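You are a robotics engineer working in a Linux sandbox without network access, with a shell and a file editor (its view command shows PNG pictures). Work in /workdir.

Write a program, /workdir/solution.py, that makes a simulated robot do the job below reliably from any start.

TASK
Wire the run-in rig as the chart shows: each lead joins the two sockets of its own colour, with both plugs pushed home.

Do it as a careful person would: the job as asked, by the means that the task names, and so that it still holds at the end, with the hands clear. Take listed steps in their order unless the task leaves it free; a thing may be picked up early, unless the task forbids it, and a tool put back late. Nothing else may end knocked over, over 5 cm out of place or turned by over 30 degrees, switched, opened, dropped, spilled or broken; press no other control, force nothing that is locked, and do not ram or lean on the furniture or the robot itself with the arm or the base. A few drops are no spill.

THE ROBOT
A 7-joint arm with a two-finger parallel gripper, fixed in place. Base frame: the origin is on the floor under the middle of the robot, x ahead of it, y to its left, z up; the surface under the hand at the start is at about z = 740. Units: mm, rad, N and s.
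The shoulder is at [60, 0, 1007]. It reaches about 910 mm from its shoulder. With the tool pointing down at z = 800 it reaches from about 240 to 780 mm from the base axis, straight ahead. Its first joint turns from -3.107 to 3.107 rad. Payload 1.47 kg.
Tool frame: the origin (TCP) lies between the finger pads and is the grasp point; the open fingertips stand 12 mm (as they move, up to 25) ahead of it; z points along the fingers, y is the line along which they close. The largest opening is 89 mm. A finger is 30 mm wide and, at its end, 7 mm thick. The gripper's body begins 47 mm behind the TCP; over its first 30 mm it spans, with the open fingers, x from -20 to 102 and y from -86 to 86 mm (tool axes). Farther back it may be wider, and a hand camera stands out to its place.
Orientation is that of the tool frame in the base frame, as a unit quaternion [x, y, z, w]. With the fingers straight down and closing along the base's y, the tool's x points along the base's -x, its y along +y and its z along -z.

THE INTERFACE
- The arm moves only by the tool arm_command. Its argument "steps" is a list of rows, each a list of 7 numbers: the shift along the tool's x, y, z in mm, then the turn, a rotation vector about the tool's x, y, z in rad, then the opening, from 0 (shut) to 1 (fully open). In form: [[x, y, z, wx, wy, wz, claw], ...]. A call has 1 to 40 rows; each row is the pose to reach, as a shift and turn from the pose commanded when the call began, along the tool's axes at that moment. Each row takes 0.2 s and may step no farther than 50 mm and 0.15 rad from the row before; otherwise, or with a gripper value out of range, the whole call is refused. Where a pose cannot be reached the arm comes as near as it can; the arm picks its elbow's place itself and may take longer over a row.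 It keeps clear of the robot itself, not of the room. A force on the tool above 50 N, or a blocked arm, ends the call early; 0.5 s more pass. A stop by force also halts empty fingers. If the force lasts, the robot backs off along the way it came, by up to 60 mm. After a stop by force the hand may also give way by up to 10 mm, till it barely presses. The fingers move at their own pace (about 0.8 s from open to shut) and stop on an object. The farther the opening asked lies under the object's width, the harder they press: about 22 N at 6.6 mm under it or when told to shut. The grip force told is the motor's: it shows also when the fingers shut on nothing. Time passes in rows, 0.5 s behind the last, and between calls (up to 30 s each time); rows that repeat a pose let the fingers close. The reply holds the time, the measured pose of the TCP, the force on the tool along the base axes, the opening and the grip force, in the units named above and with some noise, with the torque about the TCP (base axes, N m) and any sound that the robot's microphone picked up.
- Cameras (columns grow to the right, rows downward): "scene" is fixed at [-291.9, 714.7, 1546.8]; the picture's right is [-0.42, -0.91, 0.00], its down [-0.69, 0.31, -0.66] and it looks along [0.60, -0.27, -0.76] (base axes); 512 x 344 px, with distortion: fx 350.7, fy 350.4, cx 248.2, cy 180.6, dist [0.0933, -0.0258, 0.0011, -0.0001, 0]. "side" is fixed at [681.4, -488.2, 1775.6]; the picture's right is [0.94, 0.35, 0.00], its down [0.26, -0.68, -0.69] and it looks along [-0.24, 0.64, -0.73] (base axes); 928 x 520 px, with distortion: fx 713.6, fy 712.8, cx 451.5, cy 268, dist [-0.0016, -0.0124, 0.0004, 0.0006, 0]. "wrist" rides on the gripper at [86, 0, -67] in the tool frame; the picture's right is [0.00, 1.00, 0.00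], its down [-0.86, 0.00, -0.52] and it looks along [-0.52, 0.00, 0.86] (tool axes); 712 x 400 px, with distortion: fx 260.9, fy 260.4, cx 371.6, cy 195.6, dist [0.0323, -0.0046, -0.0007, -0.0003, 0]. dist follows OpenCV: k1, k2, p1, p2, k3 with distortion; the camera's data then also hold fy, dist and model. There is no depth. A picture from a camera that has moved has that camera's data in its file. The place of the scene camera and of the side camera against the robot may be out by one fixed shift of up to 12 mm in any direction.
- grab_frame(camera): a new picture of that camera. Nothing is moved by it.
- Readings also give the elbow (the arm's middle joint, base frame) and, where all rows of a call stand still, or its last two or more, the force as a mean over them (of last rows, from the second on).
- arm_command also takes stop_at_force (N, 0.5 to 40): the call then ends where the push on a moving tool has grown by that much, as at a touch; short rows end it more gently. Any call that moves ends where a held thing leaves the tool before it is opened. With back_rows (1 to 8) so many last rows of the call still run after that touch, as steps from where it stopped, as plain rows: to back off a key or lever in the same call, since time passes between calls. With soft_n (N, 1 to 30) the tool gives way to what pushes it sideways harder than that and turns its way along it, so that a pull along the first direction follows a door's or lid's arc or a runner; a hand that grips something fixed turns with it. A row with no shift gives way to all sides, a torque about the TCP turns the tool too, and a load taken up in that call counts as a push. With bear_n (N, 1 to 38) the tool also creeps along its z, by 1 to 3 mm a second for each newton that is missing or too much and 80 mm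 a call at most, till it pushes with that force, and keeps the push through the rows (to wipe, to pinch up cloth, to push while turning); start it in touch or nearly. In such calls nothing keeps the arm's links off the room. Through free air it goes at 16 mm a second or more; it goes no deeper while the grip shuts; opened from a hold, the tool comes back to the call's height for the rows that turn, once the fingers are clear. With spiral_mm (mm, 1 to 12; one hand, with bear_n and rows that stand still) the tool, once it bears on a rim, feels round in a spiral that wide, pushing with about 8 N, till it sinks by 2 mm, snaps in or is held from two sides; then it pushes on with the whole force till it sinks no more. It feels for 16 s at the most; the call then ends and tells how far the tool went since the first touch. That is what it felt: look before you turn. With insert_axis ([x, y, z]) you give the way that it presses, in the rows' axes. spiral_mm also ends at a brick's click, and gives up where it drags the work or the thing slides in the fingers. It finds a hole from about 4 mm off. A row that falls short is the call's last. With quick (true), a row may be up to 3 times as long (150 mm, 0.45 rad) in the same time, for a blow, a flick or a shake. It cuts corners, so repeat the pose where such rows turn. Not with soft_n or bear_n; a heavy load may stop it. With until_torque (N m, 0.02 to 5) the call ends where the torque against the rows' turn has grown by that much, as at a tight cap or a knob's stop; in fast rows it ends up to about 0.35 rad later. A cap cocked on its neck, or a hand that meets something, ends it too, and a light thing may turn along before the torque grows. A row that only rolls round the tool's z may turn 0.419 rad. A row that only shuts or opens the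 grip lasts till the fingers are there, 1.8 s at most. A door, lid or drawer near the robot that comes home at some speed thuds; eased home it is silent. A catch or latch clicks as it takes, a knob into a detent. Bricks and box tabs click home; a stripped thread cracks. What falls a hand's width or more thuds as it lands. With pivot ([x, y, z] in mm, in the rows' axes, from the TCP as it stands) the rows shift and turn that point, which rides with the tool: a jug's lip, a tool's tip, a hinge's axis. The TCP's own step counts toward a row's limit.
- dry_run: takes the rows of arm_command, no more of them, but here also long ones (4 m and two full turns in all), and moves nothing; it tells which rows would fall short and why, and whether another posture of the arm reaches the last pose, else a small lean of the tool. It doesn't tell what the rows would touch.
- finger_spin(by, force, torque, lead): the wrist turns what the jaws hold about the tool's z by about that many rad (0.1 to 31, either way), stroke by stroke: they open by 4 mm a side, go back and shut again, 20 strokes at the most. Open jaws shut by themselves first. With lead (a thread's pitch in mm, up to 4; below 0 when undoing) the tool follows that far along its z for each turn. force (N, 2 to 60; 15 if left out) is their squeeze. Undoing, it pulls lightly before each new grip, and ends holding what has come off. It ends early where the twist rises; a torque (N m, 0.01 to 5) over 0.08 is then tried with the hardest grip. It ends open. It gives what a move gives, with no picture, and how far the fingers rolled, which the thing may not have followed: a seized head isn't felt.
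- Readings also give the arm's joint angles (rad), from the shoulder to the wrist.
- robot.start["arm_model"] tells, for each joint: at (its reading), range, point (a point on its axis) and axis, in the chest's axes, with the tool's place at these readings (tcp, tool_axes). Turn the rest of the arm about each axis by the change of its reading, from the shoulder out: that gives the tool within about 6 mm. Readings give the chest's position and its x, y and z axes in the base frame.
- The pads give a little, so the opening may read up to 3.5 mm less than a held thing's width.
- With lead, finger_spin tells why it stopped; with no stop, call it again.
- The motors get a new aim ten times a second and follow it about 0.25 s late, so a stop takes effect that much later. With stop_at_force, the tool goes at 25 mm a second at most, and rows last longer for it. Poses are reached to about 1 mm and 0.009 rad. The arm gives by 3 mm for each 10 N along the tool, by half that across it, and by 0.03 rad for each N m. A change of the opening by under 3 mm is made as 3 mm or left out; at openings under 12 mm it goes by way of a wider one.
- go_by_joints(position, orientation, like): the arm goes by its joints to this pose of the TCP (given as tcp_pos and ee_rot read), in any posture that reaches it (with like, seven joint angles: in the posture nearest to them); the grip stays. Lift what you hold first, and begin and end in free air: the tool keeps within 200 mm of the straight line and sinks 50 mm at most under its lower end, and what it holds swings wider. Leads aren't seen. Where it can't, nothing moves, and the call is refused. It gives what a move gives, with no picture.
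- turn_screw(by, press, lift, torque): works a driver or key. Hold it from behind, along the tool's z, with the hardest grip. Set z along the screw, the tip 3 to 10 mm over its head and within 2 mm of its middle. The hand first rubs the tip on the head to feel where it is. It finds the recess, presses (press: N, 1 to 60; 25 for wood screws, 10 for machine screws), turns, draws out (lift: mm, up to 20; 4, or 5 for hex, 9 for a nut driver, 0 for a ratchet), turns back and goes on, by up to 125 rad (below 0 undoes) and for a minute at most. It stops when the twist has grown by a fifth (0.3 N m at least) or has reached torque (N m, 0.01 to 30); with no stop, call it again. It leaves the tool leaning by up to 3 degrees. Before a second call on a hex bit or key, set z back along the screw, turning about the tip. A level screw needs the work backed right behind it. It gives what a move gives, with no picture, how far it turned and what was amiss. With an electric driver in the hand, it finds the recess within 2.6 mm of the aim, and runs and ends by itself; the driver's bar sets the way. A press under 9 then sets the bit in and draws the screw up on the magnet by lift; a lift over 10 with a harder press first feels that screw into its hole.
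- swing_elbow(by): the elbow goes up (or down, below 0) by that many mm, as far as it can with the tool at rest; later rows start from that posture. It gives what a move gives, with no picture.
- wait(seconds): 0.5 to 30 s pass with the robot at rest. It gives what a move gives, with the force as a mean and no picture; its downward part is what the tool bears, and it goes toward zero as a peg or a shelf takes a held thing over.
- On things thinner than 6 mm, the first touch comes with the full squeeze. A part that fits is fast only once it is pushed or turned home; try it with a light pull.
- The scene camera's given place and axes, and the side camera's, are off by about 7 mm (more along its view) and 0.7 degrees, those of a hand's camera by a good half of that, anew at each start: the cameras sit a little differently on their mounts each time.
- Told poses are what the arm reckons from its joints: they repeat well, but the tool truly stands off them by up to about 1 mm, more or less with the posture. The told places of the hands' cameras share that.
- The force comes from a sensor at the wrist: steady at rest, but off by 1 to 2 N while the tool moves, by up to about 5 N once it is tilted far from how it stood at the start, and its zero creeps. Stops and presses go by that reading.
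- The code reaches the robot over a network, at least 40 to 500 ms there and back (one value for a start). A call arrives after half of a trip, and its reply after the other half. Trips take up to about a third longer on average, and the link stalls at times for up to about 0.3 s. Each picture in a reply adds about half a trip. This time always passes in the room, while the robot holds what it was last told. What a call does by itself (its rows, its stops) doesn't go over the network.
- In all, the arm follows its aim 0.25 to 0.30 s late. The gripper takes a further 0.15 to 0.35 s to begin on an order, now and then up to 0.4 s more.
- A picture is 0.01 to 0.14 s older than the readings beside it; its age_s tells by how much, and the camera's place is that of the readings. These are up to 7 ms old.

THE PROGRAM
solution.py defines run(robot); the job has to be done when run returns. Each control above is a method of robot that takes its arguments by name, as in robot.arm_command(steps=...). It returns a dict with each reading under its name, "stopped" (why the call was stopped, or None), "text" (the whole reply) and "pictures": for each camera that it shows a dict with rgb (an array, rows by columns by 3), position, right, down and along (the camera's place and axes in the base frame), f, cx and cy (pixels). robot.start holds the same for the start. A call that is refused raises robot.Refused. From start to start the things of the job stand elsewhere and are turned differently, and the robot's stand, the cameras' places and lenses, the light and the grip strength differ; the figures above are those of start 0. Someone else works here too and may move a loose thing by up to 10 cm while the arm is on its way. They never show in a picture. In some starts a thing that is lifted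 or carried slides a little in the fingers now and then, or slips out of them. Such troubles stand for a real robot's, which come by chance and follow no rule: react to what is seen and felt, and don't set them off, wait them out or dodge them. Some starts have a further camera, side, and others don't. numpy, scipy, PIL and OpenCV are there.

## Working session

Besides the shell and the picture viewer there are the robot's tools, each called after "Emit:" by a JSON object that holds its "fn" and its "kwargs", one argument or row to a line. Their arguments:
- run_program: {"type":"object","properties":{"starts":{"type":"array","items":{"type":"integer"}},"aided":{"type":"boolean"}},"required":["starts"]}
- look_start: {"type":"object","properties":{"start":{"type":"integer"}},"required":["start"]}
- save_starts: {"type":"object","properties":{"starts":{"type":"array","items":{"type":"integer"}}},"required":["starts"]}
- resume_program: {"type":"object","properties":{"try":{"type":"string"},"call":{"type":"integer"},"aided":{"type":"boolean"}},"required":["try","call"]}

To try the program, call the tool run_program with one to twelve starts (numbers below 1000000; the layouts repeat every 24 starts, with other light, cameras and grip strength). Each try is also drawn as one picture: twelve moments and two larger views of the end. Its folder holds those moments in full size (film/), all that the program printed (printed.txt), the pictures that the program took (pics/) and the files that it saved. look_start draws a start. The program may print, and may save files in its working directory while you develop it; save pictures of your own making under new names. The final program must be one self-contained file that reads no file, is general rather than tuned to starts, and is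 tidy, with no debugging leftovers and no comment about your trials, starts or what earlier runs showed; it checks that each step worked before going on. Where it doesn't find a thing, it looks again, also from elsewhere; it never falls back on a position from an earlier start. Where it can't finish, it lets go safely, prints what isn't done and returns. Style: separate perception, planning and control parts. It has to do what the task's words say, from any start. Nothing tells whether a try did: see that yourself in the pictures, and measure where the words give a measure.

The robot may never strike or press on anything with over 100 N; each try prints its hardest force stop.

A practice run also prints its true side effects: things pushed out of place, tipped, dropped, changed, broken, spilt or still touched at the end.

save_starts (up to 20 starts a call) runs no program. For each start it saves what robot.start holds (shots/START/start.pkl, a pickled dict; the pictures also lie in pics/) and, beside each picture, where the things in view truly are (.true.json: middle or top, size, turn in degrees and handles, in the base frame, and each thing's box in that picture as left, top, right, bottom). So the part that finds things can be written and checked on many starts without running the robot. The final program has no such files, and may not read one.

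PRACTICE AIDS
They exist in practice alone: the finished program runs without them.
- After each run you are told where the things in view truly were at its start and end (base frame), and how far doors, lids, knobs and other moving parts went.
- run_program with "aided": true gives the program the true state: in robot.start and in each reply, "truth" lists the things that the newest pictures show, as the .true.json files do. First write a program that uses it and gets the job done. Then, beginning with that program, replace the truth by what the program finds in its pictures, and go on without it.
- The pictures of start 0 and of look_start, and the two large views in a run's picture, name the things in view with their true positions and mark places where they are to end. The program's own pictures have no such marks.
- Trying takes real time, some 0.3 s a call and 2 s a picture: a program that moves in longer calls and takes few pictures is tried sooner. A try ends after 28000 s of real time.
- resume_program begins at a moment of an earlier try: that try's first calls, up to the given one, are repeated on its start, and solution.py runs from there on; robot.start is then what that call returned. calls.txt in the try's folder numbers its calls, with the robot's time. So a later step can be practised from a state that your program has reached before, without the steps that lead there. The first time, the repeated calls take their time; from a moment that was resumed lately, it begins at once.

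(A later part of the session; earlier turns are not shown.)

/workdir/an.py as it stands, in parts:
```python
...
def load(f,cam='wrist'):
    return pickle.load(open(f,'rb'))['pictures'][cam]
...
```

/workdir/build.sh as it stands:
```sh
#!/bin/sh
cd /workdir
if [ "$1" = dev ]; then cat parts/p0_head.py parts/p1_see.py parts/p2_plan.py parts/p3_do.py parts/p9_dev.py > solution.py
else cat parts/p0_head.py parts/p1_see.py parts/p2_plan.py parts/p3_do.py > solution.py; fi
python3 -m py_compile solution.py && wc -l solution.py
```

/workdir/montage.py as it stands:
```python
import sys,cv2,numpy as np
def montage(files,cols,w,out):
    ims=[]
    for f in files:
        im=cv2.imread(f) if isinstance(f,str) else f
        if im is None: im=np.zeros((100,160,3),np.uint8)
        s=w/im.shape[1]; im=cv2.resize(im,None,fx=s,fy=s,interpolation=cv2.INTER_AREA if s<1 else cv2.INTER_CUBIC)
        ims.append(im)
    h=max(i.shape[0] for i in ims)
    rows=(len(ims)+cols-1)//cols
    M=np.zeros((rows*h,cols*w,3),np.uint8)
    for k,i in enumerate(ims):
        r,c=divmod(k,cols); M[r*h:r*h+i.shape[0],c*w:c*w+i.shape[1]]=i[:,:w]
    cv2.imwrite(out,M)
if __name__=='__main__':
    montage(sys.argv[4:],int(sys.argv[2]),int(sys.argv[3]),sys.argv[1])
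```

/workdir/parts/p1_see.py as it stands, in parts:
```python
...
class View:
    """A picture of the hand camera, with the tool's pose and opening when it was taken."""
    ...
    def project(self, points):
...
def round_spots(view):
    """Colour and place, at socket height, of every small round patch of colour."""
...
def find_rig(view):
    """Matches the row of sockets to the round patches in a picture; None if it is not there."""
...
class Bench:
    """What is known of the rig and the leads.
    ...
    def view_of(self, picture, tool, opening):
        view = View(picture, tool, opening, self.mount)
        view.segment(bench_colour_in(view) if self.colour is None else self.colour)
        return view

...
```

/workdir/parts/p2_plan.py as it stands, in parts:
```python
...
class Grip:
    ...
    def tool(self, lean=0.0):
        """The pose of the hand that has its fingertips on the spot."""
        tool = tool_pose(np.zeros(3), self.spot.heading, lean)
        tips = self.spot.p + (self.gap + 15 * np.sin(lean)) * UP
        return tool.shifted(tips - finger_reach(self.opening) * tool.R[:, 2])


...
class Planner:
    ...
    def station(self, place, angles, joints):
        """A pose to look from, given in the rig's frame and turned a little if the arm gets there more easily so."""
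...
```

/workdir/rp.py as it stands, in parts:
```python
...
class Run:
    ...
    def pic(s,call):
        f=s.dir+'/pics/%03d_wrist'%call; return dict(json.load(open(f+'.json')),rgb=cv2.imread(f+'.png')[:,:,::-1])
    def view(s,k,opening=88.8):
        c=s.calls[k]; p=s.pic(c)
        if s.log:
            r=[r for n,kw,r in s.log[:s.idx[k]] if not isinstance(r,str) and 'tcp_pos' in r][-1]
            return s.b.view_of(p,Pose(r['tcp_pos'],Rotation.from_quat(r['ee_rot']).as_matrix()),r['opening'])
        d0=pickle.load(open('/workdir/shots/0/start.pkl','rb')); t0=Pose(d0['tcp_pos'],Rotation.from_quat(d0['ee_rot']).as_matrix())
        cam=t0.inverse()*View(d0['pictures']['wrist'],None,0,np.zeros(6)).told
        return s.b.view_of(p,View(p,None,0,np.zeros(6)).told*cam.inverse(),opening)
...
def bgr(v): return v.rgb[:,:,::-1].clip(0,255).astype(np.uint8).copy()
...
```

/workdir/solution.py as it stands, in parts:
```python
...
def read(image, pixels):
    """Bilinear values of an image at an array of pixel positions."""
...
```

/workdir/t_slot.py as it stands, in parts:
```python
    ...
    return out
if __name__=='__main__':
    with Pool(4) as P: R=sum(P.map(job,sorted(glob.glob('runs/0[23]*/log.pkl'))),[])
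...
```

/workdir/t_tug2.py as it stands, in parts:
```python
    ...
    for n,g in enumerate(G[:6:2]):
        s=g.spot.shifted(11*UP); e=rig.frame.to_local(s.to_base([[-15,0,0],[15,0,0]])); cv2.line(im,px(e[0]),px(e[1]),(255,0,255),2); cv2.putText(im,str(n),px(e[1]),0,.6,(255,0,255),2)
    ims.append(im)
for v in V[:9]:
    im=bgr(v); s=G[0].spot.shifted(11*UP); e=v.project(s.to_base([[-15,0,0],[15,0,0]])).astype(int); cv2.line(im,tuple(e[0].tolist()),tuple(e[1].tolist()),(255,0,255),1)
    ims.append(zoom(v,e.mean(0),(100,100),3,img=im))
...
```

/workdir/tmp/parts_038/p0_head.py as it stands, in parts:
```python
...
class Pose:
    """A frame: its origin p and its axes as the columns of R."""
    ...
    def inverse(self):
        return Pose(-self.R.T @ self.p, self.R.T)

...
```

```bash
cd /workdir && sed -i 's/g.spot.shifted(11\*UP)/g.spot.shifted(8*UP)/; s/G\[0\].spot.shifted(11\*UP)/G[0].spot.shifted(8*UP)/; s/for v in V\[:9\]/for v in V[:5]/' t_tug2.py && python3 t_tug2.py 033_start295 "range(45,55)" yellow "[0,1,2,3,5,6,7,8,9]" && cp tmp/m.png tmp/m1.png && python3 t_tug2.py 034_start324 "range(58,69)" green "[0,1,2,3,4,6,7,8,9]" && cp tmp/m.png tmp/m2.png && python3 t_tug2.py 034_start324 "range(79,90)" green "[0,1,2,3,4,6,7,8,9]" && python3 -c "
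import cv2,numpy as np
a=[cv2.imread(f'tmp/{n}.png') for n in ('m1','m2','m')]
cv2.imwrite('tmp/m3.png',cv2.resize(np.vstack(a),None,fx=.6,fy=.6,interpolation=cv2.INTER_AREA))"
```

```text
[[-101.0, -41.0, 165.0], [-223.0, -372.0, 259.0], [-73.0, 125.0, 256.0], [-100.0, -38.0, 165.0], [-209.0, 210.0, 258.0], [-97.0, -46.0, 165.0], [-72.0, 251.0, 256.0], [-92.0, -45.0, 165.0], [-205.0, 336.0, 259.0], [-72.0, 400.0, 256.0]]
[-71.16  60.    25.16] 75 False 7.1 0.1
[-60.87 124.25  51.88] 95 False 7.2 1.6
[-71.16  60.    25.16] 95 False 7.3 0.0
[-60.87 124.25  51.88] 75 False 7.5 1.2
[-74.79  49.86  22.43] 55 False 7.5 0.0
[-74.79  49.86  22.43] 75 False 7.5 0.0
[[-222.0, 19.0, 260.0], [-51.0, -231.0, 170.0], [-119.0, -131.0, 171.0], [-69.0, -113.0, 256.0], [-72.0, 2.0, 256.0], [-221.0, -368.0, 260.0], [-214.0, 90.0, 259.0], [-72.0, 128.0, 256.0], [-210.0, 214.0, 259.0], [-66.0, 232.0, 255.0], [-223.0, 374.0, 260.0]]
[-138.44 -224.95    2.54] -145 False 2.6 1.2
[-138.44 -224.95    2.54] -125 False 2.7 1.2
[-136.17 -221.43    5.1 ] -145 False 3.2 2.7
[-139.42 -228.27    0.  ] -125 False 3.3 0.9
[-139.19 -228.43    0.  ] -125 False 3.3 0.9
[-139.42 -228.27    0.  ] -145 False 3.5 0.8
[[-223.0, -244.0, 260.0], [-223.0, -14.0, 260.0], [-243.0, -206.0, 170.0], [-71.0, -124.0, 256.0], [-71.0, 3.0, 256.0], [-221.0, -368.0, 259.0], [-214.0, 90.0, 259.0], [-71.0, 129.0, 256.0], [-211.0, 214.0, 260.0], [-66.0, 233.0, 255.0], [-222.0, 374.0, 260.0]]
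[-193.08 -134.63   14.39] 35 False 0.9 0.0
[-193.08 -134.63   14.39] 55 False 1.0 0.0
[-198.3  -140.88    7.3 ] 35 False 1.1 0.0
[-191.12 -131.73    4.5 ] 35 False 1.1 0.0
[-184.13 -126.82    4.71] 35 False 1.2 0.0
[-193.42 -133.85    4.87] 35 False 1.2 0.0
```

View /workdir/tmp/m3.png

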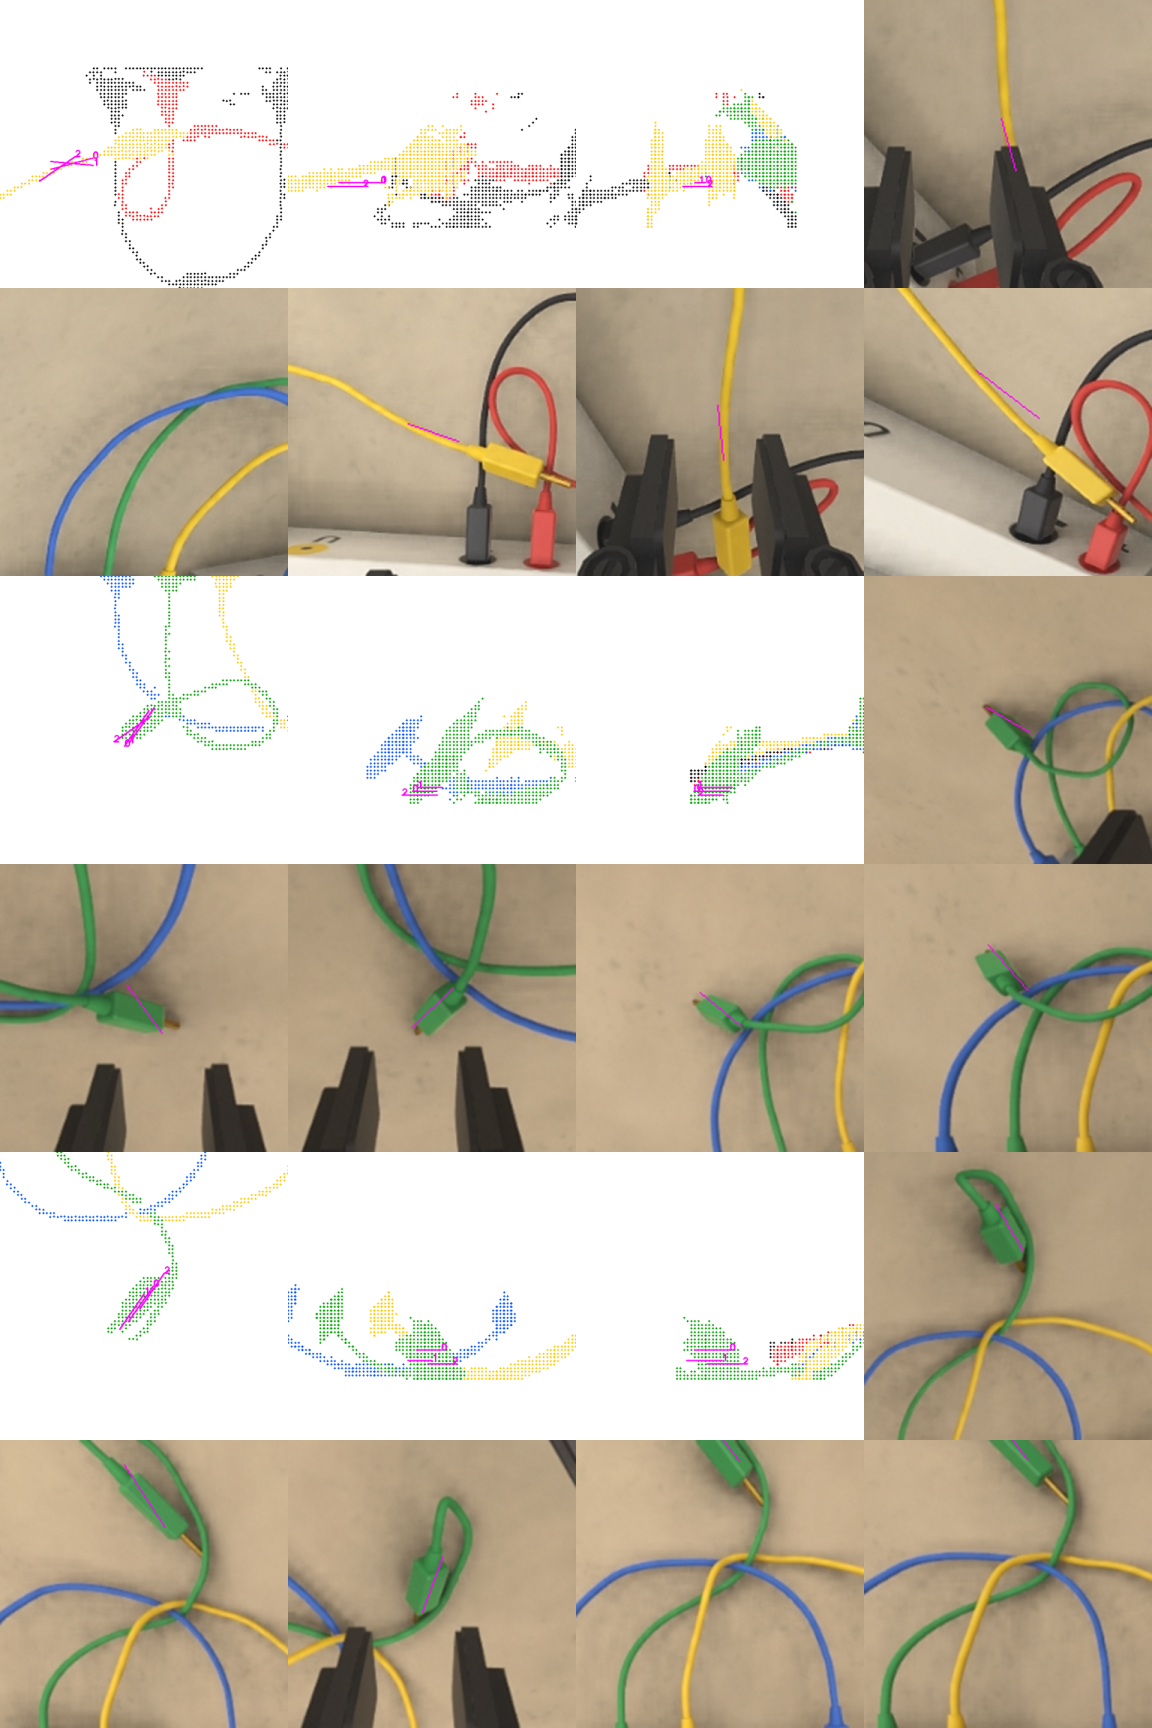

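```bash
cd /workdir && ./build.sh && cp -r parts tmp/parts_041 && cp solution.py tmp/solution_final_041.py && awk 'length>120{print FILENAME": "FNR": "length}' solution.py; python3 - <<'E'
import ast,re,collections
s=open('/workdir/solution.py').read(); t=ast.parse(s)
names=collections.Counter(re.findall(r'[A-Za-z_]\w*',s))
defs=[n.name for n in ast.walk(t) if isinstance(n,(ast.FunctionDef,ast.ClassDef))]
defs+=[x.id for n in t.body if isinstance(n,ast.Assign) for tt in n.targets for x in ast.walk(tt) if isinstance(x,ast.Name)]
defs+=[x.attr for x in ast.walk(t) if isinstance(x,ast.Attribute) and isinstance(x.ctx,ast.Store)]
print('unused',[d for d in set(defs) if names[d]<2])
for f in ast.walk(t):
    if isinstance(f,ast.FunctionDef):
        st={x.id for x in ast.walk(f) if isinstance(x,ast.Name) and isinstance(x.ctx,ast.Store)}|{a.arg for a in f.args.args}
        ld={x.id for x in ast.walk(f) if isinstance(x,ast.Name) and isinstance(x.ctx,ast.Load)}
        u=st-ld-{'_','self'}
        if u: print(f.name,u)
E
grep -n "open(\|pickle\|truth\|print(\|trial\|start [0-9]\|debug" solution.py
```

```text
1838 solution.py
unused ['__mul__']
529:    """Of several trial poses, the one and the pixel shift (up to reach) that suit the picture best."""
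615:    trials = [Pose.lying(place + 3 * level(heading), heading) for heading in headings]
616:    pose, shift = match_plug(view, colour, trials, ignore, int(16 / view.pixel_size(place)) + 1)
1820:                print("Trying again:", setback)
1838:    print("Not done: " + "; ".join(undone) if undone else "All ten plugs are home.")
```

Emit:
{"fn": "run_program", "kwargs": {
  "starts": [600,601,602,603,604,605,606,607]
}}

```text
start 600: the program ran to its end; ended at 719 s after 278 calls; force stops 0; side effects: none; picture: runs/041_start600/film.png
truly, at the start (base frame, mm): red lead middle [74.0, 641.0, 743.0]; red plug middle [58.0, 751.0, 746.0], turned -23.0 degrees; red plug middle [165.0, 706.0, 746.0], turned -23.0 degrees; black lead middle [121.0, 495.0, 743.0]; black plug middle [211.0, 562.0, 746.0], turned -84.0 degrees; black plug middle [223.0, 447.0, 747.0], turned -85.0 degrees; yellow lead middle [212.0, 413.0, 743.0]; yellow plug middle [262.0, 513.0, 746.0], turned -58.0 degrees; yellow plug middle [324.0, 415.0, 746.0], turned -58.0 degrees; green lead middle [324.0, 295.0, 743.0]; green plug middle [365.0, 400.0, 746.0], turned -53.0 degrees; green plug middle [435.0, 307.0, 746.0], turned -53.0 degrees; blue lead middle [553.0, 83.0, 743.0]; blue plug middle [585.0, 190.0, 746.0], turned -48.0 degrees; blue plug middle [663.0, 104.0, 746.0], turned -48.0 degrees
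truly, at the end (base frame, mm): red lead middle [220.0, 507.0, 772.0]; red plug middle [246.0, 614.0, 786.0], turned -45.0 degrees; red plug middle [327.0, 533.0, 786.0], turned -45.0 degrees; black lead middle [247.0, 481.0, 769.0]; black plug middle [272.0, 588.0, 786.0], turned -45.0 degrees; black plug middle [353.0, 506.0, 786.0], turned -45.0 degrees; yellow lead middle [414.0, 317.0, 774.0]; yellow plug middle [423.0, 437.0, 786.0], turned -45.0 degrees; yellow plug middle [534.0, 326.0, 786.0], turned -45.0 degrees; green lead middle [441.0, 292.0, 772.0]; green plug middle [449.0, 411.0, 786.0], turned -45.0 degrees; green plug middle [561.0, 299.0, 786.0], turned -45.0 degrees; blue lead middle [475.0, 298.0, 776.0]; blue plug middle [475.0, 385.0, 786.0], turned 39.0 degrees; blue plug middle [587.0, 273.0, 786.0], turned -45.0 degrees
All ten plugs are home.

start 601: the program ran to its end; ended at 730 s after 309 calls; force stops 0; side effects: none; picture: runs/041_start601/film.png
truly, at the start (base frame, mm): red lead middle [175.0, 447.0, 744.0]; red plug middle [116.0, 553.0, 746.0], turned 1.0 degrees; red plug middle [236.0, 531.0, 746.0], turned 2.0 degrees; black lead middle [206.0, 475.0, 743.0]; black plug middle [211.0, 588.0, 746.0], turned -34.0 degrees; black plug middle [306.0, 522.0, 746.0], turned -33.0 degrees; yellow lead middle [307.0, 411.0, 743.0]; yellow plug middle [368.0, 513.0, 746.0], turned -70.0 degrees; yellow plug middle [407.0, 403.0, 746.0], turned -70.0 degrees; green lead middle [308.0, 260.0, 742.0]; green plug middle [323.0, 371.0, 747.0], turned -39.0 degrees; green plug middle [413.0, 299.0, 746.0], turned -39.0 degrees; blue lead middle [579.0, 188.0, 743.0]; blue plug middle [658.0, 267.0,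 746.0], turned -76.0 degrees; blue plug middle [686.0, 154.0, 746.0], turned -76.0 degrees
truly, at the end (base frame, mm): red lead middle [255.0, 542.0, 773.0]; red plug middle [281.0, 649.0, 786.0], turned -45.0 degrees; red plug middle [362.0, 568.0, 786.0], turned -45.0 degrees; black lead middle [282.0, 516.0, 771.0]; black plug middle [307.0, 623.0, 786.0], turned -45.0 degrees; black plug middle [389.0, 542.0, 786.0], turned -45.0 degrees; yellow lead middle [461.0, 345.0, 775.0]; yellow plug middle [458.0, 473.0, 786.0], turned -45.0 degrees; yellow plug middle [570.0, 361.0, 786.0], turned -45.0 degrees; green lead middle [477.0, 327.0, 770.0]; green plug middle [484.0, 446.0, 786.0], turned -45.0 degrees; green plug middle [596.0, 335.0, 786.0], turned -45.0 degrees; blue lead middle [503.0, 300.0, 772.0]; blue plug middle [510.0, 420.0, 786.0], turned -45.0 degrees; blue plug middle [622.0, 309.0, 786.0], turned -45.0 degrees
Trying again: a green plug is not where it was seen
All ten plugs are home.

start 602: the program ran to its end; ended at 0 s after 0 calls; force stops 0; side effects: none; picture: runs/041_start602/film.png
truly, at the start (base frame, mm): red lead middle [234.0, 335.0, 743.0]; red plug middle [268.0, 442.0, 746.0], turned -49.0 degrees; red plug middle [344.0, 354.0, 746.0], turned -49.0 degrees; black lead middle [327.0, 185.0, 744.0]; black plug middle [338.0, 296.0, 746.0], turned -34.0 degrees; black plug middle [430.0, 228.0, 746.0], turned -37.0 degrees; yellow lead middle [393.0, 180.0, 743.0]; yellow plug middle [420.0, 289.0, 746.0], turned -45.0 degrees; yellow plug middle [502.0, 207.0, 746.0], turned -45.0 degrees; green lead middle [445.0, 53.0, 743.0]; green plug middle [509.0, 144.0, 746.0], turned -67.0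 degrees; green plug middle [556.0, 37.0, 746.0], turned -67.0 degrees; blue lead middle [748.0, -46.0, 743.0]; blue plug middle [758.0, 65.0, 746.0], turned -36.0 degrees; blue plug middle [852.0, -4.0, 746.0], turned -36.0 degrees
truly, at the end (base frame, mm): red lead middle [234.0, 335.0, 743.0]; red plug middle [268.0, 442.0, 746.0], turned -49.0 degrees; red plug middle [344.0, 354.0, 746.0], turned -49.0 degrees; black lead middle [327.0, 185.0, 744.0]; black plug middle [338.0, 296.0, 746.0], turned -34.0 degrees; black plug middle [430.0, 228.0, 746.0], turned -37.0 degrees; yellow lead middle [393.0, 180.0, 743.0]; yellow plug middle [420.0, 289.0, 746.0], turned -45.0 degrees; yellow plug middle [502.0, 207.0, 746.0], turned -45.0 degrees; green lead middle [445.0, 53.0, 743.0]; green plug middle [509.0, 144.0, 746.0], turned -67.0 degrees; green plug middle [556.0, 37.0, 746.0], turned -67.0 degrees; blue lead middle [748.0, -46.0, 743.0]; blue plug middle [758.0, 65.0, 746.0], turned -36.0 degrees; blue plug middle [852.0, -4.0, 746.0], turned -36.0 degrees
Not done: the rig's sockets were not found, so no lead is plugged in

start 603: the program ran to its end; ended at 704 s after 315 calls; force stops 0; side effects: none; picture: runs/041_start603/film.png
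truly, at the start (base frame, mm): red lead middle [66.0, 434.0, 742.0]; red plug middle [88.0, 543.0, 746.0], turned -43.0 degrees; red plug middle [174.0, 464.0, 747.0], turned -42.0 degrees; black lead middle [160.0, 475.0, 743.0]; black plug middle [182.0, 584.0, 746.0], turned -42.0 degrees; black plug middle [267.0, 506.0, 746.0], turned -42.0 degrees; yellow lead middle [276.0, 386.0, 743.0]; yellow plug middle [319.0, 488.0, 746.0], turned -54.0 degrees; yellow plug middle [387.0, 394.0, 746.0], turned -54.0 degrees; green lead middle [352.0, 226.0, 743.0]; green plug middle [391.0, 331.0, 746.0], turned -52.0 degrees; green plug middle [463.0, 239.0, 746.0], turned -52.0 degrees; blue lead middle [447.0, 119.0, 743.0]; blue plug middle [508.0, 213.0, 746.0], turned -64.0 degrees; blue plug middle [559.0, 108.0, 746.0], turned -64.0 degrees
truly, at the end (base frame, mm): red lead middle [220.0, 507.0, 773.0]; red plug middle [246.0, 614.0, 786.0], turned -45.0 degrees; red plug middle [327.0, 532.0, 786.0], turned -45.0 degrees; black lead middle [246.0, 480.0, 771.0]; black plug middle [272.0, 588.0, 786.0], turned -45.0 degrees; black plug middle [354.0, 506.0, 786.0], turned -45.0 degrees; yellow lead middle [415.0, 317.0, 772.0]; yellow plug middle [423.0, 437.0, 786.0], turned -45.0 degrees; yellow plug middle [535.0, 325.0, 786.0], turned -45.0 degrees; green lead middle [441.0, 292.0, 770.0]; green plug middle [449.0, 411.0, 786.0], turned -45.0 degrees; green plug middle [561.0, 299.0, 786.0], turned -45.0 degrees; blue lead middle [467.0, 265.0, 774.0]; blue plug middle [475.0, 385.0, 786.0], turned -45.0 degrees; blue plug middle [587.0, 273.0, 786.0], turned -45.0 degrees
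All ten plugs are home.

start 604: the program ran to its end; ended at 820 s after 322 calls; force stops 0; side effects: none; picture: runs/041_start604/film.png
truly, at the start (base frame, mm): red lead middle [207.0, 352.0, 743.0]; red plug middle [255.0, 453.0, 746.0], turned -57.0 degrees; red plug middle [320.0, 352.0, 747.0], turned -60.0 degrees; black lead middle [349.0, 331.0, 743.0]; black plug middle [329.0, 441.0, 746.0], turned -21.0 degrees; black plug middle [437.0, 399.0, 746.0], turned -21.0 degrees; yellow lead middle [539.0, 183.0, 743.0]; yellow plug middle [548.0, 279.0, 746.0], turned -28.0 degrees; yellow plug middle [651.0, 225.0, 746.0], turned -28.0 degrees; green lead middle [541.0, 24.0, 743.0]; green plug middle [531.0, 136.0, 746.0], turned -26.0 degrees; green plug middle [635.0, 85.0, 746.0], turned -26.0 degrees; blue lead middle [743.0, 15.0, 743.0]; blue plug middle [809.0, 105.0, 746.0], turned -68.0 degrees; blue plug middle [853.0, -2.0, 746.0], turned -68.0 degrees
truly, at the end (base frame, mm): red lead middle [361.0, 365.0, 772.0]; red plug middle [387.0, 472.0, 786.0], turned -45.0 degrees; red plug middle [469.0, 391.0, 786.0], turned -45.0 degrees; black lead middle [387.0, 339.0, 771.0]; black plug middle [413.0, 446.0, 786.0], turned -45.0 degrees; black plug middle [495.0, 365.0, 786.0], turned -45.0 degrees; yellow lead middle [551.0, 190.0, 773.0]; yellow plug middle [564.0, 296.0, 786.0], turned -45.0 degrees; yellow plug middle [676.0, 184.0, 786.0], turned -45.0 degrees; green lead middle [583.0, 148.0, 776.0]; green plug middle [590.0, 270.0, 786.0], turned -45.0 degrees; green plug middle [702.0, 158.0, 786.0], turned -45.0 degrees; blue lead middle [614.0, 160.0, 780.0]; blue plug middle [617.0, 243.0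, 786.0], turned 3.0 degrees; blue plug middle [728.0, 132.0, 786.0], turned -46.0 degrees
All ten plugs are home.

start 605: the program ran to its end; ended at 779 s after 316 calls; force stops 0; side effects: none; picture: runs/041_start605/film.png
truly, at the start (base frame, mm): red lead middle [169.0, 402.0, 742.0]; red plug middle [177.0, 513.0, 746.0], turned -35.0 degrees; red plug middle [271.0, 446.0, 746.0], turned -35.0 degrees; black lead middle [249.0, 499.0, 743.0]; black plug middle [279.0, 585.0, 746.0], turned -45.0 degrees; black plug middle [361.0, 503.0, 746.0], turned -45.0 degrees; yellow lead middle [424.0, 240.0, 744.0]; yellow plug middle [466.0, 343.0, 746.0], turned -53.0 degrees; yellow plug middle [536.0, 251.0, 747.0], turned -54.0 degrees; green lead middle [489.0, 240.0, 743.0]; green plug middle [528.0, 346.0, 746.0], turned -51.0 degrees; green plug middle [600.0, 255.0, 746.0], turned -52.0 degrees; blue lead middle [692.0, 55.0, 743.0]; blue plug middle [675.0, 165.0, 746.0], turned -22.0 degrees; blue plug middle [782.0, 121.0, 746.0], turned -22.0 degrees
truly, at the end (base frame, mm): red lead middle [329.0, 474.0, 767.0]; red plug middle [352.0, 579.0, 786.0], turned -45.0 degrees; red plug middle [433.0, 497.0, 786.0], turned -45.0 degrees; black lead middle [349.0, 466.0, 775.0]; black plug middle [378.0, 552.0, 786.0], turned -45.0 degrees; black plug middle [459.0, 471.0, 786.0], turned -45.0 degrees; yellow lead middle [521.0, 282.0, 772.0]; yellow plug middle [529.0, 402.0, 786.0], turned -45.0 degrees; yellow plug middle [640.0, 290.0, 786.0], turned -45.0 degrees; green lead middle [547.0, 257.0, 770.0]; green plug middle [555.0, 376.0, 786.0], turned -45.0 degrees; green plug middle [667.0, 264.0, 786.0],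 turned -45.0 degrees; blue lead middle [573.0, 230.0, 774.0]; blue plug middle [581.0, 350.0, 786.0], turned -45.0 degrees; blue plug middle [693.0, 238.0, 786.0], turned -45.0 degrees
All ten plugs are home.

start 606: the program ran to its end; ended at 736 s after 302 calls; force stops 0; side effects: none; picture: runs/041_start606/film.png
truly, at the start (base frame, mm): red lead middle [194.0, 585.0, 743.0]; red plug middle [155.0, 690.0, 746.0], turned -11.0 degrees; red plug middle [269.0, 668.0, 746.0], turned -11.0 degrees; black lead middle [301.0, 428.0, 743.0]; black plug middle [292.0, 540.0, 746.0], turned -27.0 degrees; black plug middle [396.0, 487.0, 746.0], turned -27.0 degrees; yellow lead middle [440.0, 243.0, 743.0]; yellow plug middle [488.0, 344.0, 746.0], turned -57.0 degrees; yellow plug middle [551.0, 246.0, 746.0], turned -57.0 degrees; green lead middle [345.0, 205.0, 740.0]; green plug middle [385.0, 309.0, 746.0], turned -52.0 degrees; green plug middle [457.0, 218.0, 747.0], turned -52.0 degrees; blue lead middle [680.0, 53.0, 743.0]; blue plug middle [711.0, 160.0, 746.0], turned -47.0 degrees; blue plug middle [790.0, 75.0, 746.0], turned -47.0 degrees
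truly, at the end (base frame, mm): red lead middle [326.0, 471.0, 772.0]; red plug middle [352.0, 579.0, 786.0], turned -45.0 degrees; red plug middle [433.0, 497.0, 786.0], turned -45.0 degrees; black lead middle [352.0, 445.0, 771.0]; black plug middle [378.0, 552.0, 786.0], turned -45.0 degrees; black plug middle [459.0, 471.0, 786.0], turned -45.0 degrees; yellow lead middle [521.0, 282.0, 770.0]; yellow plug middle [529.0, 402.0, 786.0], turned -45.0 degrees; yellow plug middle [640.0, 290.0, 786.0], turned -45.0 degrees; green lead middle [547.0, 256.0, 774.0]; green plug middle [555.0, 376.0, 786.0], turned -45.0 degrees; green plug middle [667.0, 264.0, 786.0], turned -45.0 degrees; blue lead middle [573.0, 230.0, 772.0]; blue plug middle [581.0, 349.0, 786.0], turned -45.0 degrees; blue plug middle [693.0, 238.0, 786.0], turned -45.0 degrees
All ten plugs are home.

start 607: the program ran to its end; ended at 915 s after 375 calls; force stops 0; side effects: none; picture: runs/041_start607/film.png
truly, at the start (base frame, mm): red lead middle [192.0, 342.0, 743.0]; red plug middle [145.0, 443.0, 746.0], turned -6.0 degrees; red plug middle [260.0, 431.0, 746.0], turned -6.0 degrees; black lead middle [412.0, 192.0, 743.0]; black plug middle [371.0, 294.0, 746.0], turned -10.0 degrees; black plug middle [485.0, 280.0, 746.0], turned -12.0 degrees; yellow lead middle [439.0, 221.0, 744.0]; yellow plug middle [457.0, 332.0, 746.0], turned -41.0 degrees; yellow plug middle [545.0, 256.0, 746.0], turned -39.0 degrees; green lead middle [548.0, 102.0, 743.0]; green plug middle [577.0, 210.0, 746.0], turned -46.0 degrees; green plug middle [657.0, 126.0, 746.0], turned -46.0 degrees; blue lead middle [714.0, -29.0, 743.0]; blue plug middle [700.0, 81.0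, 746.0], turned -24.0 degrees; blue plug middle [806.0, 34.0, 746.0], turned -24.0 degrees
truly, at the end (base frame, mm): red lead middle [404.0, 435.0, 829.0]; red plug middle [387.0, 472.0, 786.0], turned -45.0 degrees; red plug middle [469.0, 391.0, 786.0], turned -45.0 degrees; black lead middle [388.0, 339.0, 771.0]; black plug middle [414.0, 446.0, 786.0], turned -45.0 degrees; black plug middle [495.0, 365.0, 786.0], turned -45.0 degrees; yellow lead middle [556.0, 176.0, 772.0]; yellow plug middle [564.0, 295.0, 786.0], turned -45.0 degrees; yellow plug middle [676.0, 184.0, 786.0], turned -45.0 degrees; green lead middle [583.0, 150.0, 770.0]; green plug middle [590.0, 269.0, 786.0], turned -45.0 degrees; green plug middle [702.0, 158.0, 786.0], turned -45.0 degrees; blue lead middle [608.0, 123.0, 774.0]; blue plug middle [617.0, 243.0, 786.0], turned -45.0 degrees; blue plug middle [728.0, 132.0, 786.0], turned -45.0 degrees
Trying again: a yellow plug is not where it was seen
Trying again: a yellow plug is not where it was seen
Trying again: a yellow plug is not where it was seen
Trying again: a yellow plug is not where it was seen
Trying again: missed a yellow plug
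Trying again: a yellow plug is not where it was seen
Trying again: a yellow plug is not where it was seen
Trying again: a yellow plug is not where it was seen
All ten plugs are home.
```

Emit:
{"fn": "save_starts", "kwargs": {
  "starts": [602]
}}

```text
shots/602: start.pkl, pics/000_scene.true.json, pics/000_wrist.true.json, pics/000_side.true.json
```

```bash
cd /workdir && ls runs/041_start602 runs/041_start602/pics; ls shots | wc -l; ls shots | tr '\n' ' '
```

```text
runs/041_start602:
film
film.png
pics
printed.txt
solution.py

runs/041_start602/pics:
000_scene.json
000_scene.png
000_side.json
000_side.png
000_wrist.json
000_wrist.png
13
0 1 10 11 2 3 4 5 6 602 7 8 9 
```

```bash
cd /workdir && cat > t_602.py <<'E'
from rp import *
st=pickle.load(open('shots/602/start.pkl','rb'))
print(st['tcp_pos'],st['ee_rot'],st['joint angles'])
b=Bench(); v=b.view_of(st['pictures']['wrist'],Pose(st['tcp_pos'],Rotation.from_quat(st['ee_rot']).as_matrix()),st['opening'])
print(v.bench_colour)
S=round_spots(v); im=cv2.resize(bgr(v),None,fx=2,fy=2)
for c,p in S: print(c,p); cv2.circle(im,tuple((2*v.project(p)).astype(int).tolist()),14,(255,0,255),1)
rig=find_rig(v); print(rig and (rig.frame.p,np.degrees(rig.heading),rig.holes))
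if rig:
    for h in rig.holes: cv2.drawMarker(im,tuple((2*v.project(h)).astype(int).tolist()),(255,255,255),0,10)
cv2.imwrite('tmp/m.png',im)
E
python3 t_602.py
```

```text
[340.4, 411.3, 1132.0] [0.0, 1.0, 0.0, 0.0] [0.969, 0.099, 0.005, 1.449, 0.0, 1.593, -2.169]
[155. 139. 110.]
black [360.84 180.22 786.2 ]
black [383.05 540.9  786.2 ]
black [452.85 964.86 786.2 ]
black [523.11 895.32 786.2 ]
black [563.98 463.56 786.2 ]
black [542.43 875.33 786.2 ]
black [574.46 453.84 786.2 ]
black [584.21 443.35 786.2 ]
black [594.25 433.13 786.2 ]
black [604.81 423.28 786.2 ]
black [615.58 413.67 786.2 ]
black [626.63 404.29 786.2 ]
black [635.11 392.6  786.2 ]
black [645.16 382.36 786.2 ]
black [657.06 373.74 786.2 ]
black [666.47 362.95 786.2 ]
black [677.15 353.19 786.2 ]
black [686.51 342.29 786.2 ]
black [706.28 321.55 786.2 ]
black [759.48 272.65 786.2 ]
black [928.29 648.78 786.2 ]
yellow [275.61 454.48 786.2 ]
yellow [988.   586.34 786.2 ]
yellow [1086.91  487.81  786.2 ]
green [397.47 526.62 786.2 ]
green [411.83 512.96 786.2 ]
green [428.47 496.45 786.2 ]
green [1110.97  464.23  786.2 ]
blue [788.66  11.41 786.2 ]
blue [825.94 435.98 786.2 ]
blue [1132.46  441.2   786.2 ]
(array([1077.36,  498.18,  740.  ]), np.float64(44.7089323015253), array([[ 901.25,  676.09,  786.2 ],
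       [ 928.29,  648.78,  786.2 ],
       [ 985.28,  591.2 ,  786.2 ],
       [1012.32,  563.88,  786.2 ],
       [1083.93,  491.54,  786.2 ],
       [1110.97,  464.23,  786.2 ],
       [1138.01,  436.91,  786.2 ],
       [1199.39,  374.9 ,  786.2 ],
       [1226.43,  347.59,  786.2 ],
       [1253.47,  320.28,  786.2 ]]))
```

View /workdir/tmp/m.png

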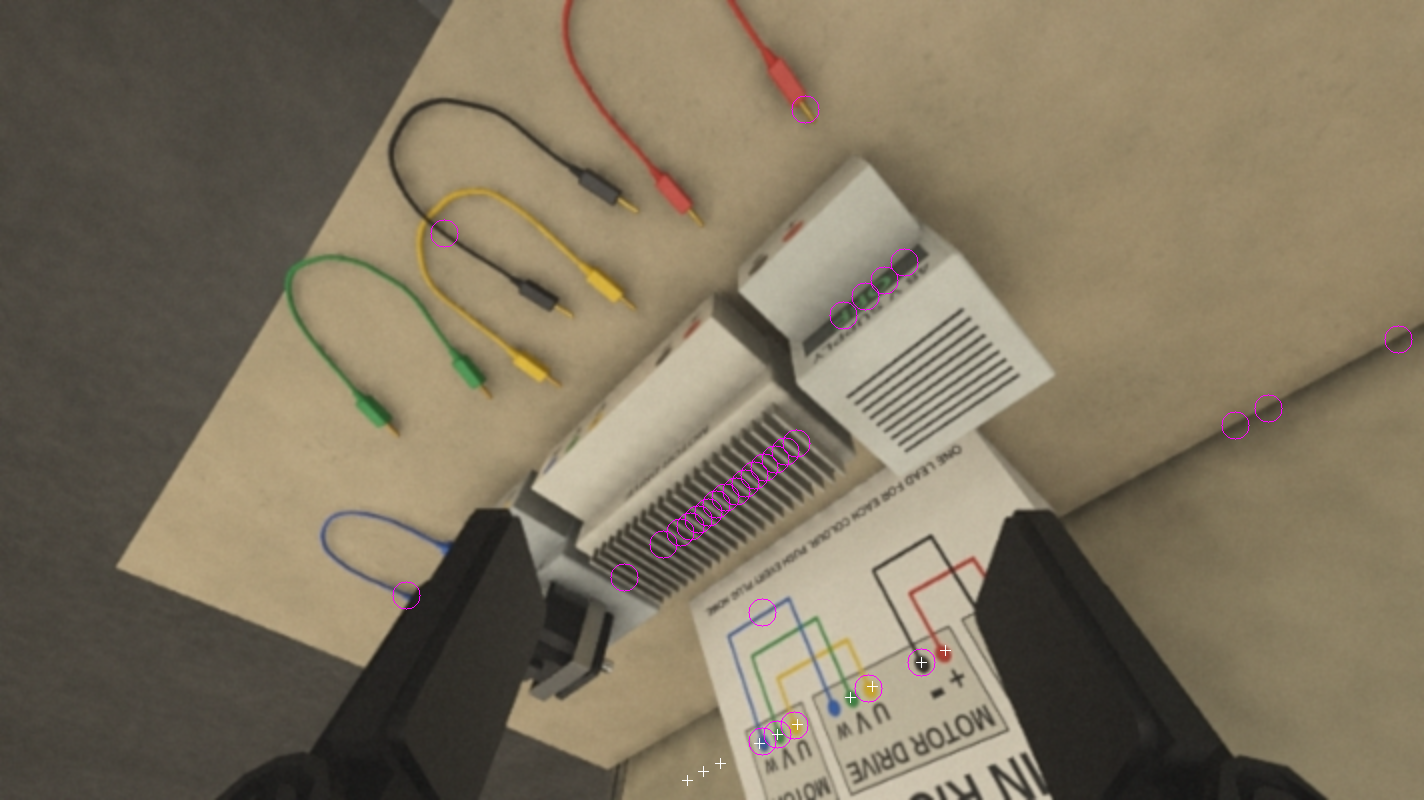

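Emit:
{"fn": "save_starts", "kwargs": {
  "starts": [1000,1001,1002,1003,1004,1005,1006,1007,1008,1009,1010,1011,1012,1013,1014,1015,1016,1017,1018,1019]
}}

```text
shots/1000: start.pkl, pics/000_scene.true.json, pics/000_wrist.true.json, pics/000_side.true.json
shots/1001: start.pkl, pics/000_scene.true.json, pics/000_wrist.true.json, pics/000_side.true.json
shots/1002: start.pkl, pics/000_scene.true.json, pics/000_wrist.true.json, pics/000_side.true.json
shots/1003: start.pkl, pics/000_scene.true.json, pics/000_wrist.true.json, pics/000_side.true.json
shots/1004: start.pkl, pics/000_scene.true.json, pics/000_wrist.true.json, pics/000_side.true.json
shots/1005: start.pkl, pics/000_scene.true.json, pics/000_wrist.true.json, pics/000_side.true.json
shots/1006: start.pkl, pics/000_scene.true.json, pics/000_wrist.true.json, pics/000_side.true.json
shots/1007: start.pkl, pics/000_scene.true.json, pics/000_wrist.true.json, pics/000_side.true.json
shots/1008: start.pkl, pics/000_scene.true.json, pics/000_wrist.true.json, pics/000_side.true.json
shots/1009: start.pkl, pics/000_scene.true.json, pics/000_wrist.true.json, pics/000_side.true.json
shots/1010: start.pkl, pics/000_scene.true.json, pics/000_wrist.true.json, pics/000_side.true.json
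shots/1011: start.pkl, pics/000_scene.true.json, pics/000_wrist.true.json, pics/000_side.true.json
shots/1012: start.pkl, pics/000_scene.true.json, pics/000_wrist.true.json, pics/000_side.true.json
shots/1013: start.pkl, pics/000_scene.true.json, pics/000_wrist.true.json, pics/000_side.true.json
shots/1014: start.pkl, pics/000_scene.true.json, pics/000_wrist.true.json, pics/000_side.true.json
shots/1015: start.pkl, pics/000_scene.true.json, pics/000_wrist.true.json, pics/000_side.true.json
shots/1016: start.pkl, pics/000_scene.true.json, pics/000_wrist.true.json, pics/000_side.true.json
shots/1017: start.pkl, pics/000_scene.true.json, pics/000_wrist.true.json, pics/000_side.true.json
shots/1018: start.pkl, pics/000_scene.true.json, pics/000_wrist.true.json, pics/000_side.true.json
shots/1019: start.pkl, pics/000_scene.true.json, pics/000_wrist.true.json, pics/000_side.true.json
```

Emit:
{"fn": "save_starts", "kwargs": {
  "starts": [1020,1021,1022,1023,1024,1025,1026,1027,1028,1029,1030,1031,1032,1033,1034,1035,1036,1037,1038,1039]
}}

```text
shots/1020: start.pkl, pics/000_scene.true.json, pics/000_wrist.true.json, pics/000_side.true.json
shots/1021: start.pkl, pics/000_scene.true.json, pics/000_wrist.true.json, pics/000_side.true.json
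shots/1022: start.pkl, pics/000_scene.true.json, pics/000_wrist.true.json, pics/000_side.true.json
shots/1023: start.pkl, pics/000_scene.true.json, pics/000_wrist.true.json, pics/000_side.true.json
shots/1024: start.pkl, pics/000_scene.true.json, pics/000_wrist.true.json, pics/000_side.true.json
shots/1025: start.pkl, pics/000_scene.true.json, pics/000_wrist.true.json, pics/000_side.true.json
shots/1026: start.pkl, pics/000_scene.true.json, pics/000_wrist.true.json, pics/000_side.true.json
shots/1027: start.pkl, pics/000_scene.true.json, pics/000_wrist.true.json, pics/000_side.true.json
shots/1028: start.pkl, pics/000_scene.true.json, pics/000_wrist.true.json, pics/000_side.true.json
shots/1029: start.pkl, pics/000_scene.true.json, pics/000_wrist.true.json, pics/000_side.true.json
shots/1030: start.pkl, pics/000_scene.true.json, pics/000_wrist.true.json, pics/000_side.true.json
shots/1031: start.pkl, pics/000_scene.true.json, pics/000_wrist.true.json, pics/000_side.true.json
shots/1032: start.pkl, pics/000_scene.true.json, pics/000_wrist.true.json, pics/000_side.true.json
shots/1033: start.pkl, pics/000_scene.true.json, pics/000_wrist.true.json, pics/000_side.true.json
shots/1034: start.pkl, pics/000_scene.true.json, pics/000_wrist.true.json, pics/000_side.true.json
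shots/1035: start.pkl, pics/000_scene.true.json, pics/000_wrist.true.json, pics/000_side.true.json
shots/1036: start.pkl, pics/000_scene.true.json, pics/000_wrist.true.json, pics/000_side.true.json
shots/1037: start.pkl, pics/000_scene.true.json, pics/000_wrist.true.json, pics/000_side.true.json
shots/1038: start.pkl, pics/000_scene.true.json, pics/000_wrist.true.json, pics/000_side.true.json
shots/1039: start.pkl, pics/000_scene.true.json, pics/000_wrist.true.json, pics/000_side.true.json
```

```bash
cd /workdir; cat > t_first.py <<'E'
"""find_rig on the first pictures of all recorded runs: start view, and the view from the first station."""
from rp import *
from multiprocessing import Pool
def one(d):
    name=os.path.basename(d)
    try:
        r=Run(name); out=[]
        for k in range(0,4):
            p=r.pic(0 if k==0 else r.calls[k])
            d0=pickle.load(open('/workdir/shots/0/start.pkl','rb')); t0=Pose(d0['tcp_pos'],Rotation.from_quat(d0['ee_rot']).as_matrix())
            cam=t0.inverse()*View(d0['pictures']['wrist'],None,0,np.zeros(6)).told
            v=r.b.view_of(p,View(p,None,0,np.zeros(6)).told*cam.inverse(),88.8); rig=find_rig(v)
            out.append((v.tool.p.round().astype(int).tolist(),rig and rig.frame.p[:2].round().astype(int).tolist()))
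        return name,out
    except Exception as e: return name,repr(e)
if __name__=='__main__':
    with Pool(os.cpu_count()) as P:
        for n,o in P.map(one,sorted(d for d in glob.glob('runs/0*_start*') if os.path.basename(d)>='013')): print(n,o)
E
nproc; python3 t_first.py > tmp/first.txt; wc -l tmp/first.txt; grep -c None tmp/first.txt; cut -c1-150 tmp/first.txt | grep -v Error | awk 'NR%4==0' | head -50
```

```text
2
133 tmp/first.txt
72
015_start78 [([393, 247, 1120], [526, 407]), ([403, 314, 1048], [526, 410]), ([302, 498, 896], None), ([383, 436, 857], None)]
015_start82 [([485, -20, 1035], [492, 378]), ([370, 281, 1051], [495, 380]), ([261, 457, 900], None), ([345, 395, 860], [500, 382])]
020_start104 [([339, 361, 1115], [496, 455]), ([372, 360, 1051], [496, 454]), ([260, 526, 902], None), ([343, 468, 861], [505, 452])]
020_start98 [([328, 247, 1129], [531, 271]), ([407, 176, 1050], [532, 274]), ([303, 356, 900], None), ([380, 294, 860], [525, 276])]
021_start122 [([214, 390, 1101], None), ([207, 371, 1101], [529, 273]), ([404, 177, 1050], [529, 273]), ([295, 349, 901], None)]
021_start99 [([382, 310, 1138], [420, 453]), ([297, 357, 1050], [423, 450]), ([187, 526, 902], None), ([271, 466, 861], [423, 455])]
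022_start15 [([221, 418, 1083], [420, 449]), ([297, 352, 1051], [425, 447]), ([191, 524, 900], None), ([272, 465, 861], [422, 449])]
023_start19 [([446, 41, 1115], [530, 406]), ([406, 310, 1051], [531, 409]), ([301, 491, 901], [518, 416]), ([381, 432, 860], [526, 412])]
023_start23 [([194, 335, 1055], [494, 380]), ([371, 283, 1051], [497, 379]), ([262, 455, 901], [486, 384]), ([345, 395, 861], [498, 380])]
024_start5012 [([385, 73, 1082], [603, 346]), ([479, 251, 1051], [601, 347]), ([370, 426, 900], None), ([450, 365, 860], [598, 347])]
024_start90021 [([439, 85, 1112], [567, 388]), ([444, 292, 1051], [567, 384]), ([331, 459, 901], None), ([414, 400, 861], [574, 381])]
025_start777001 [([141, 463, 1118], [460, 485]), ([336, 391, 1050], [462, 486]), ([231, 564, 900], [452, 490]), ([310, 505, 860], [463, 484])]
026_start224 [([285, 352, 1066], [490, 446]), ([366, 350, 1051], [494, 444]), ([263, 522, 900], None), ([344, 464, 860], [492, 445])]
026_start78 [([393, 247, 1120], [526, 407]), ([403, 313, 1048], [526, 409]), ([303, 496, 897], [512, 420]), ([383, 437, 856], None)]
027_start264 [([14, 500, 1039], [431, 451]), ([308, 356, 1051], [427, 454]), ([194, 531, 901], [418, 455]), ([273, 469, 861], [428, 453])]
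027_start268 [([395, -129, 1093], [566, 318]), ([443, 221, 1051], [567, 312]), ([331, 387, 901], [561, 314]), ([413, 328, 861], [571, 312])]
028_start273 [([413, 209, 1069], [418, 454]), ([294, 359, 1050], [419, 447]), ([188, 524, 900], None), ([270, 465, 860], [419, 449])]
028_start277 [([157, 397, 1065], [423, 453]), ([299, 356, 1051], [425, 451]), ([191, 527, 900], [418, 456]), ([274, 469, 861], [425, 451])]
033_start296 [([437, 307, 1036], [503, 444]), ([379, 349, 1051], [504, 451]), ([274, 531, 900], None), ([346, 470, 861], [498, 449])]
033_start313 [([10, 493, 1097], [456, 491]), ([332, 394, 1050], [459, 489]), ([224, 568, 900], [453, 497]), ([310, 507, 860], [460, 491])]
034_start321 [([411, 212, 1062], [433, 449]), ([308, 355, 1050], [431, 453]), ([200, 534, 901], [420, 458]), ([278, 474, 860], [432, 450])]
034_start344 [([412, 260, 1093], [496, 449]), ([373, 354, 1051], [496, 449]), ([267, 527, 901], None), ([347, 467, 861], [496, 449])]
035_start497 [([220, 363, 1104], [485, 447]), ([361, 351, 1050], [490, 445]), ([256, 522, 901], None), ([344, 465, 860], [492, 447])]
035_start501 [([392, -16, 1060], [565, 375]), ([440, 280, 1051], [564, 378]), ([336, 458, 900], [550, 385]), ([416, 398, 860], [560, 380])]
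036_start506 [([413, 106, 1090], [531, 278]), ([408, 181, 1051], [531, 277]), ([296, 351, 901], None), ([379, 292, 861], [534, 275])]
036_start514 [([190, 314, 1136], [494, 378]), ([370, 283, 1051], [496, 377]), ([263, 453, 901], [484, 380]), ([343, 394, 860], [496, 378])]
038_start516 [([396, 359, 1088], [499, 381]), ([377, 283, 1050], [500, 383]), ([260, 455, 902], [503, 380]), ([343, 396, 862], [505, 383])]
038_start524 [([400, 311, 1079], [600, 341]), ([477, 245, 1051], [602, 341]), ([368, 417, 901], [602, 342]), ([449, 360, 861], [601, 344])]
041_start604 [([218, 353, 1071], [553, 308]), ([427, 214, 1051], [558, 307]), ([329, 384, 901], [553, 307]), ([409, 326, 859], [558, 305])]
```

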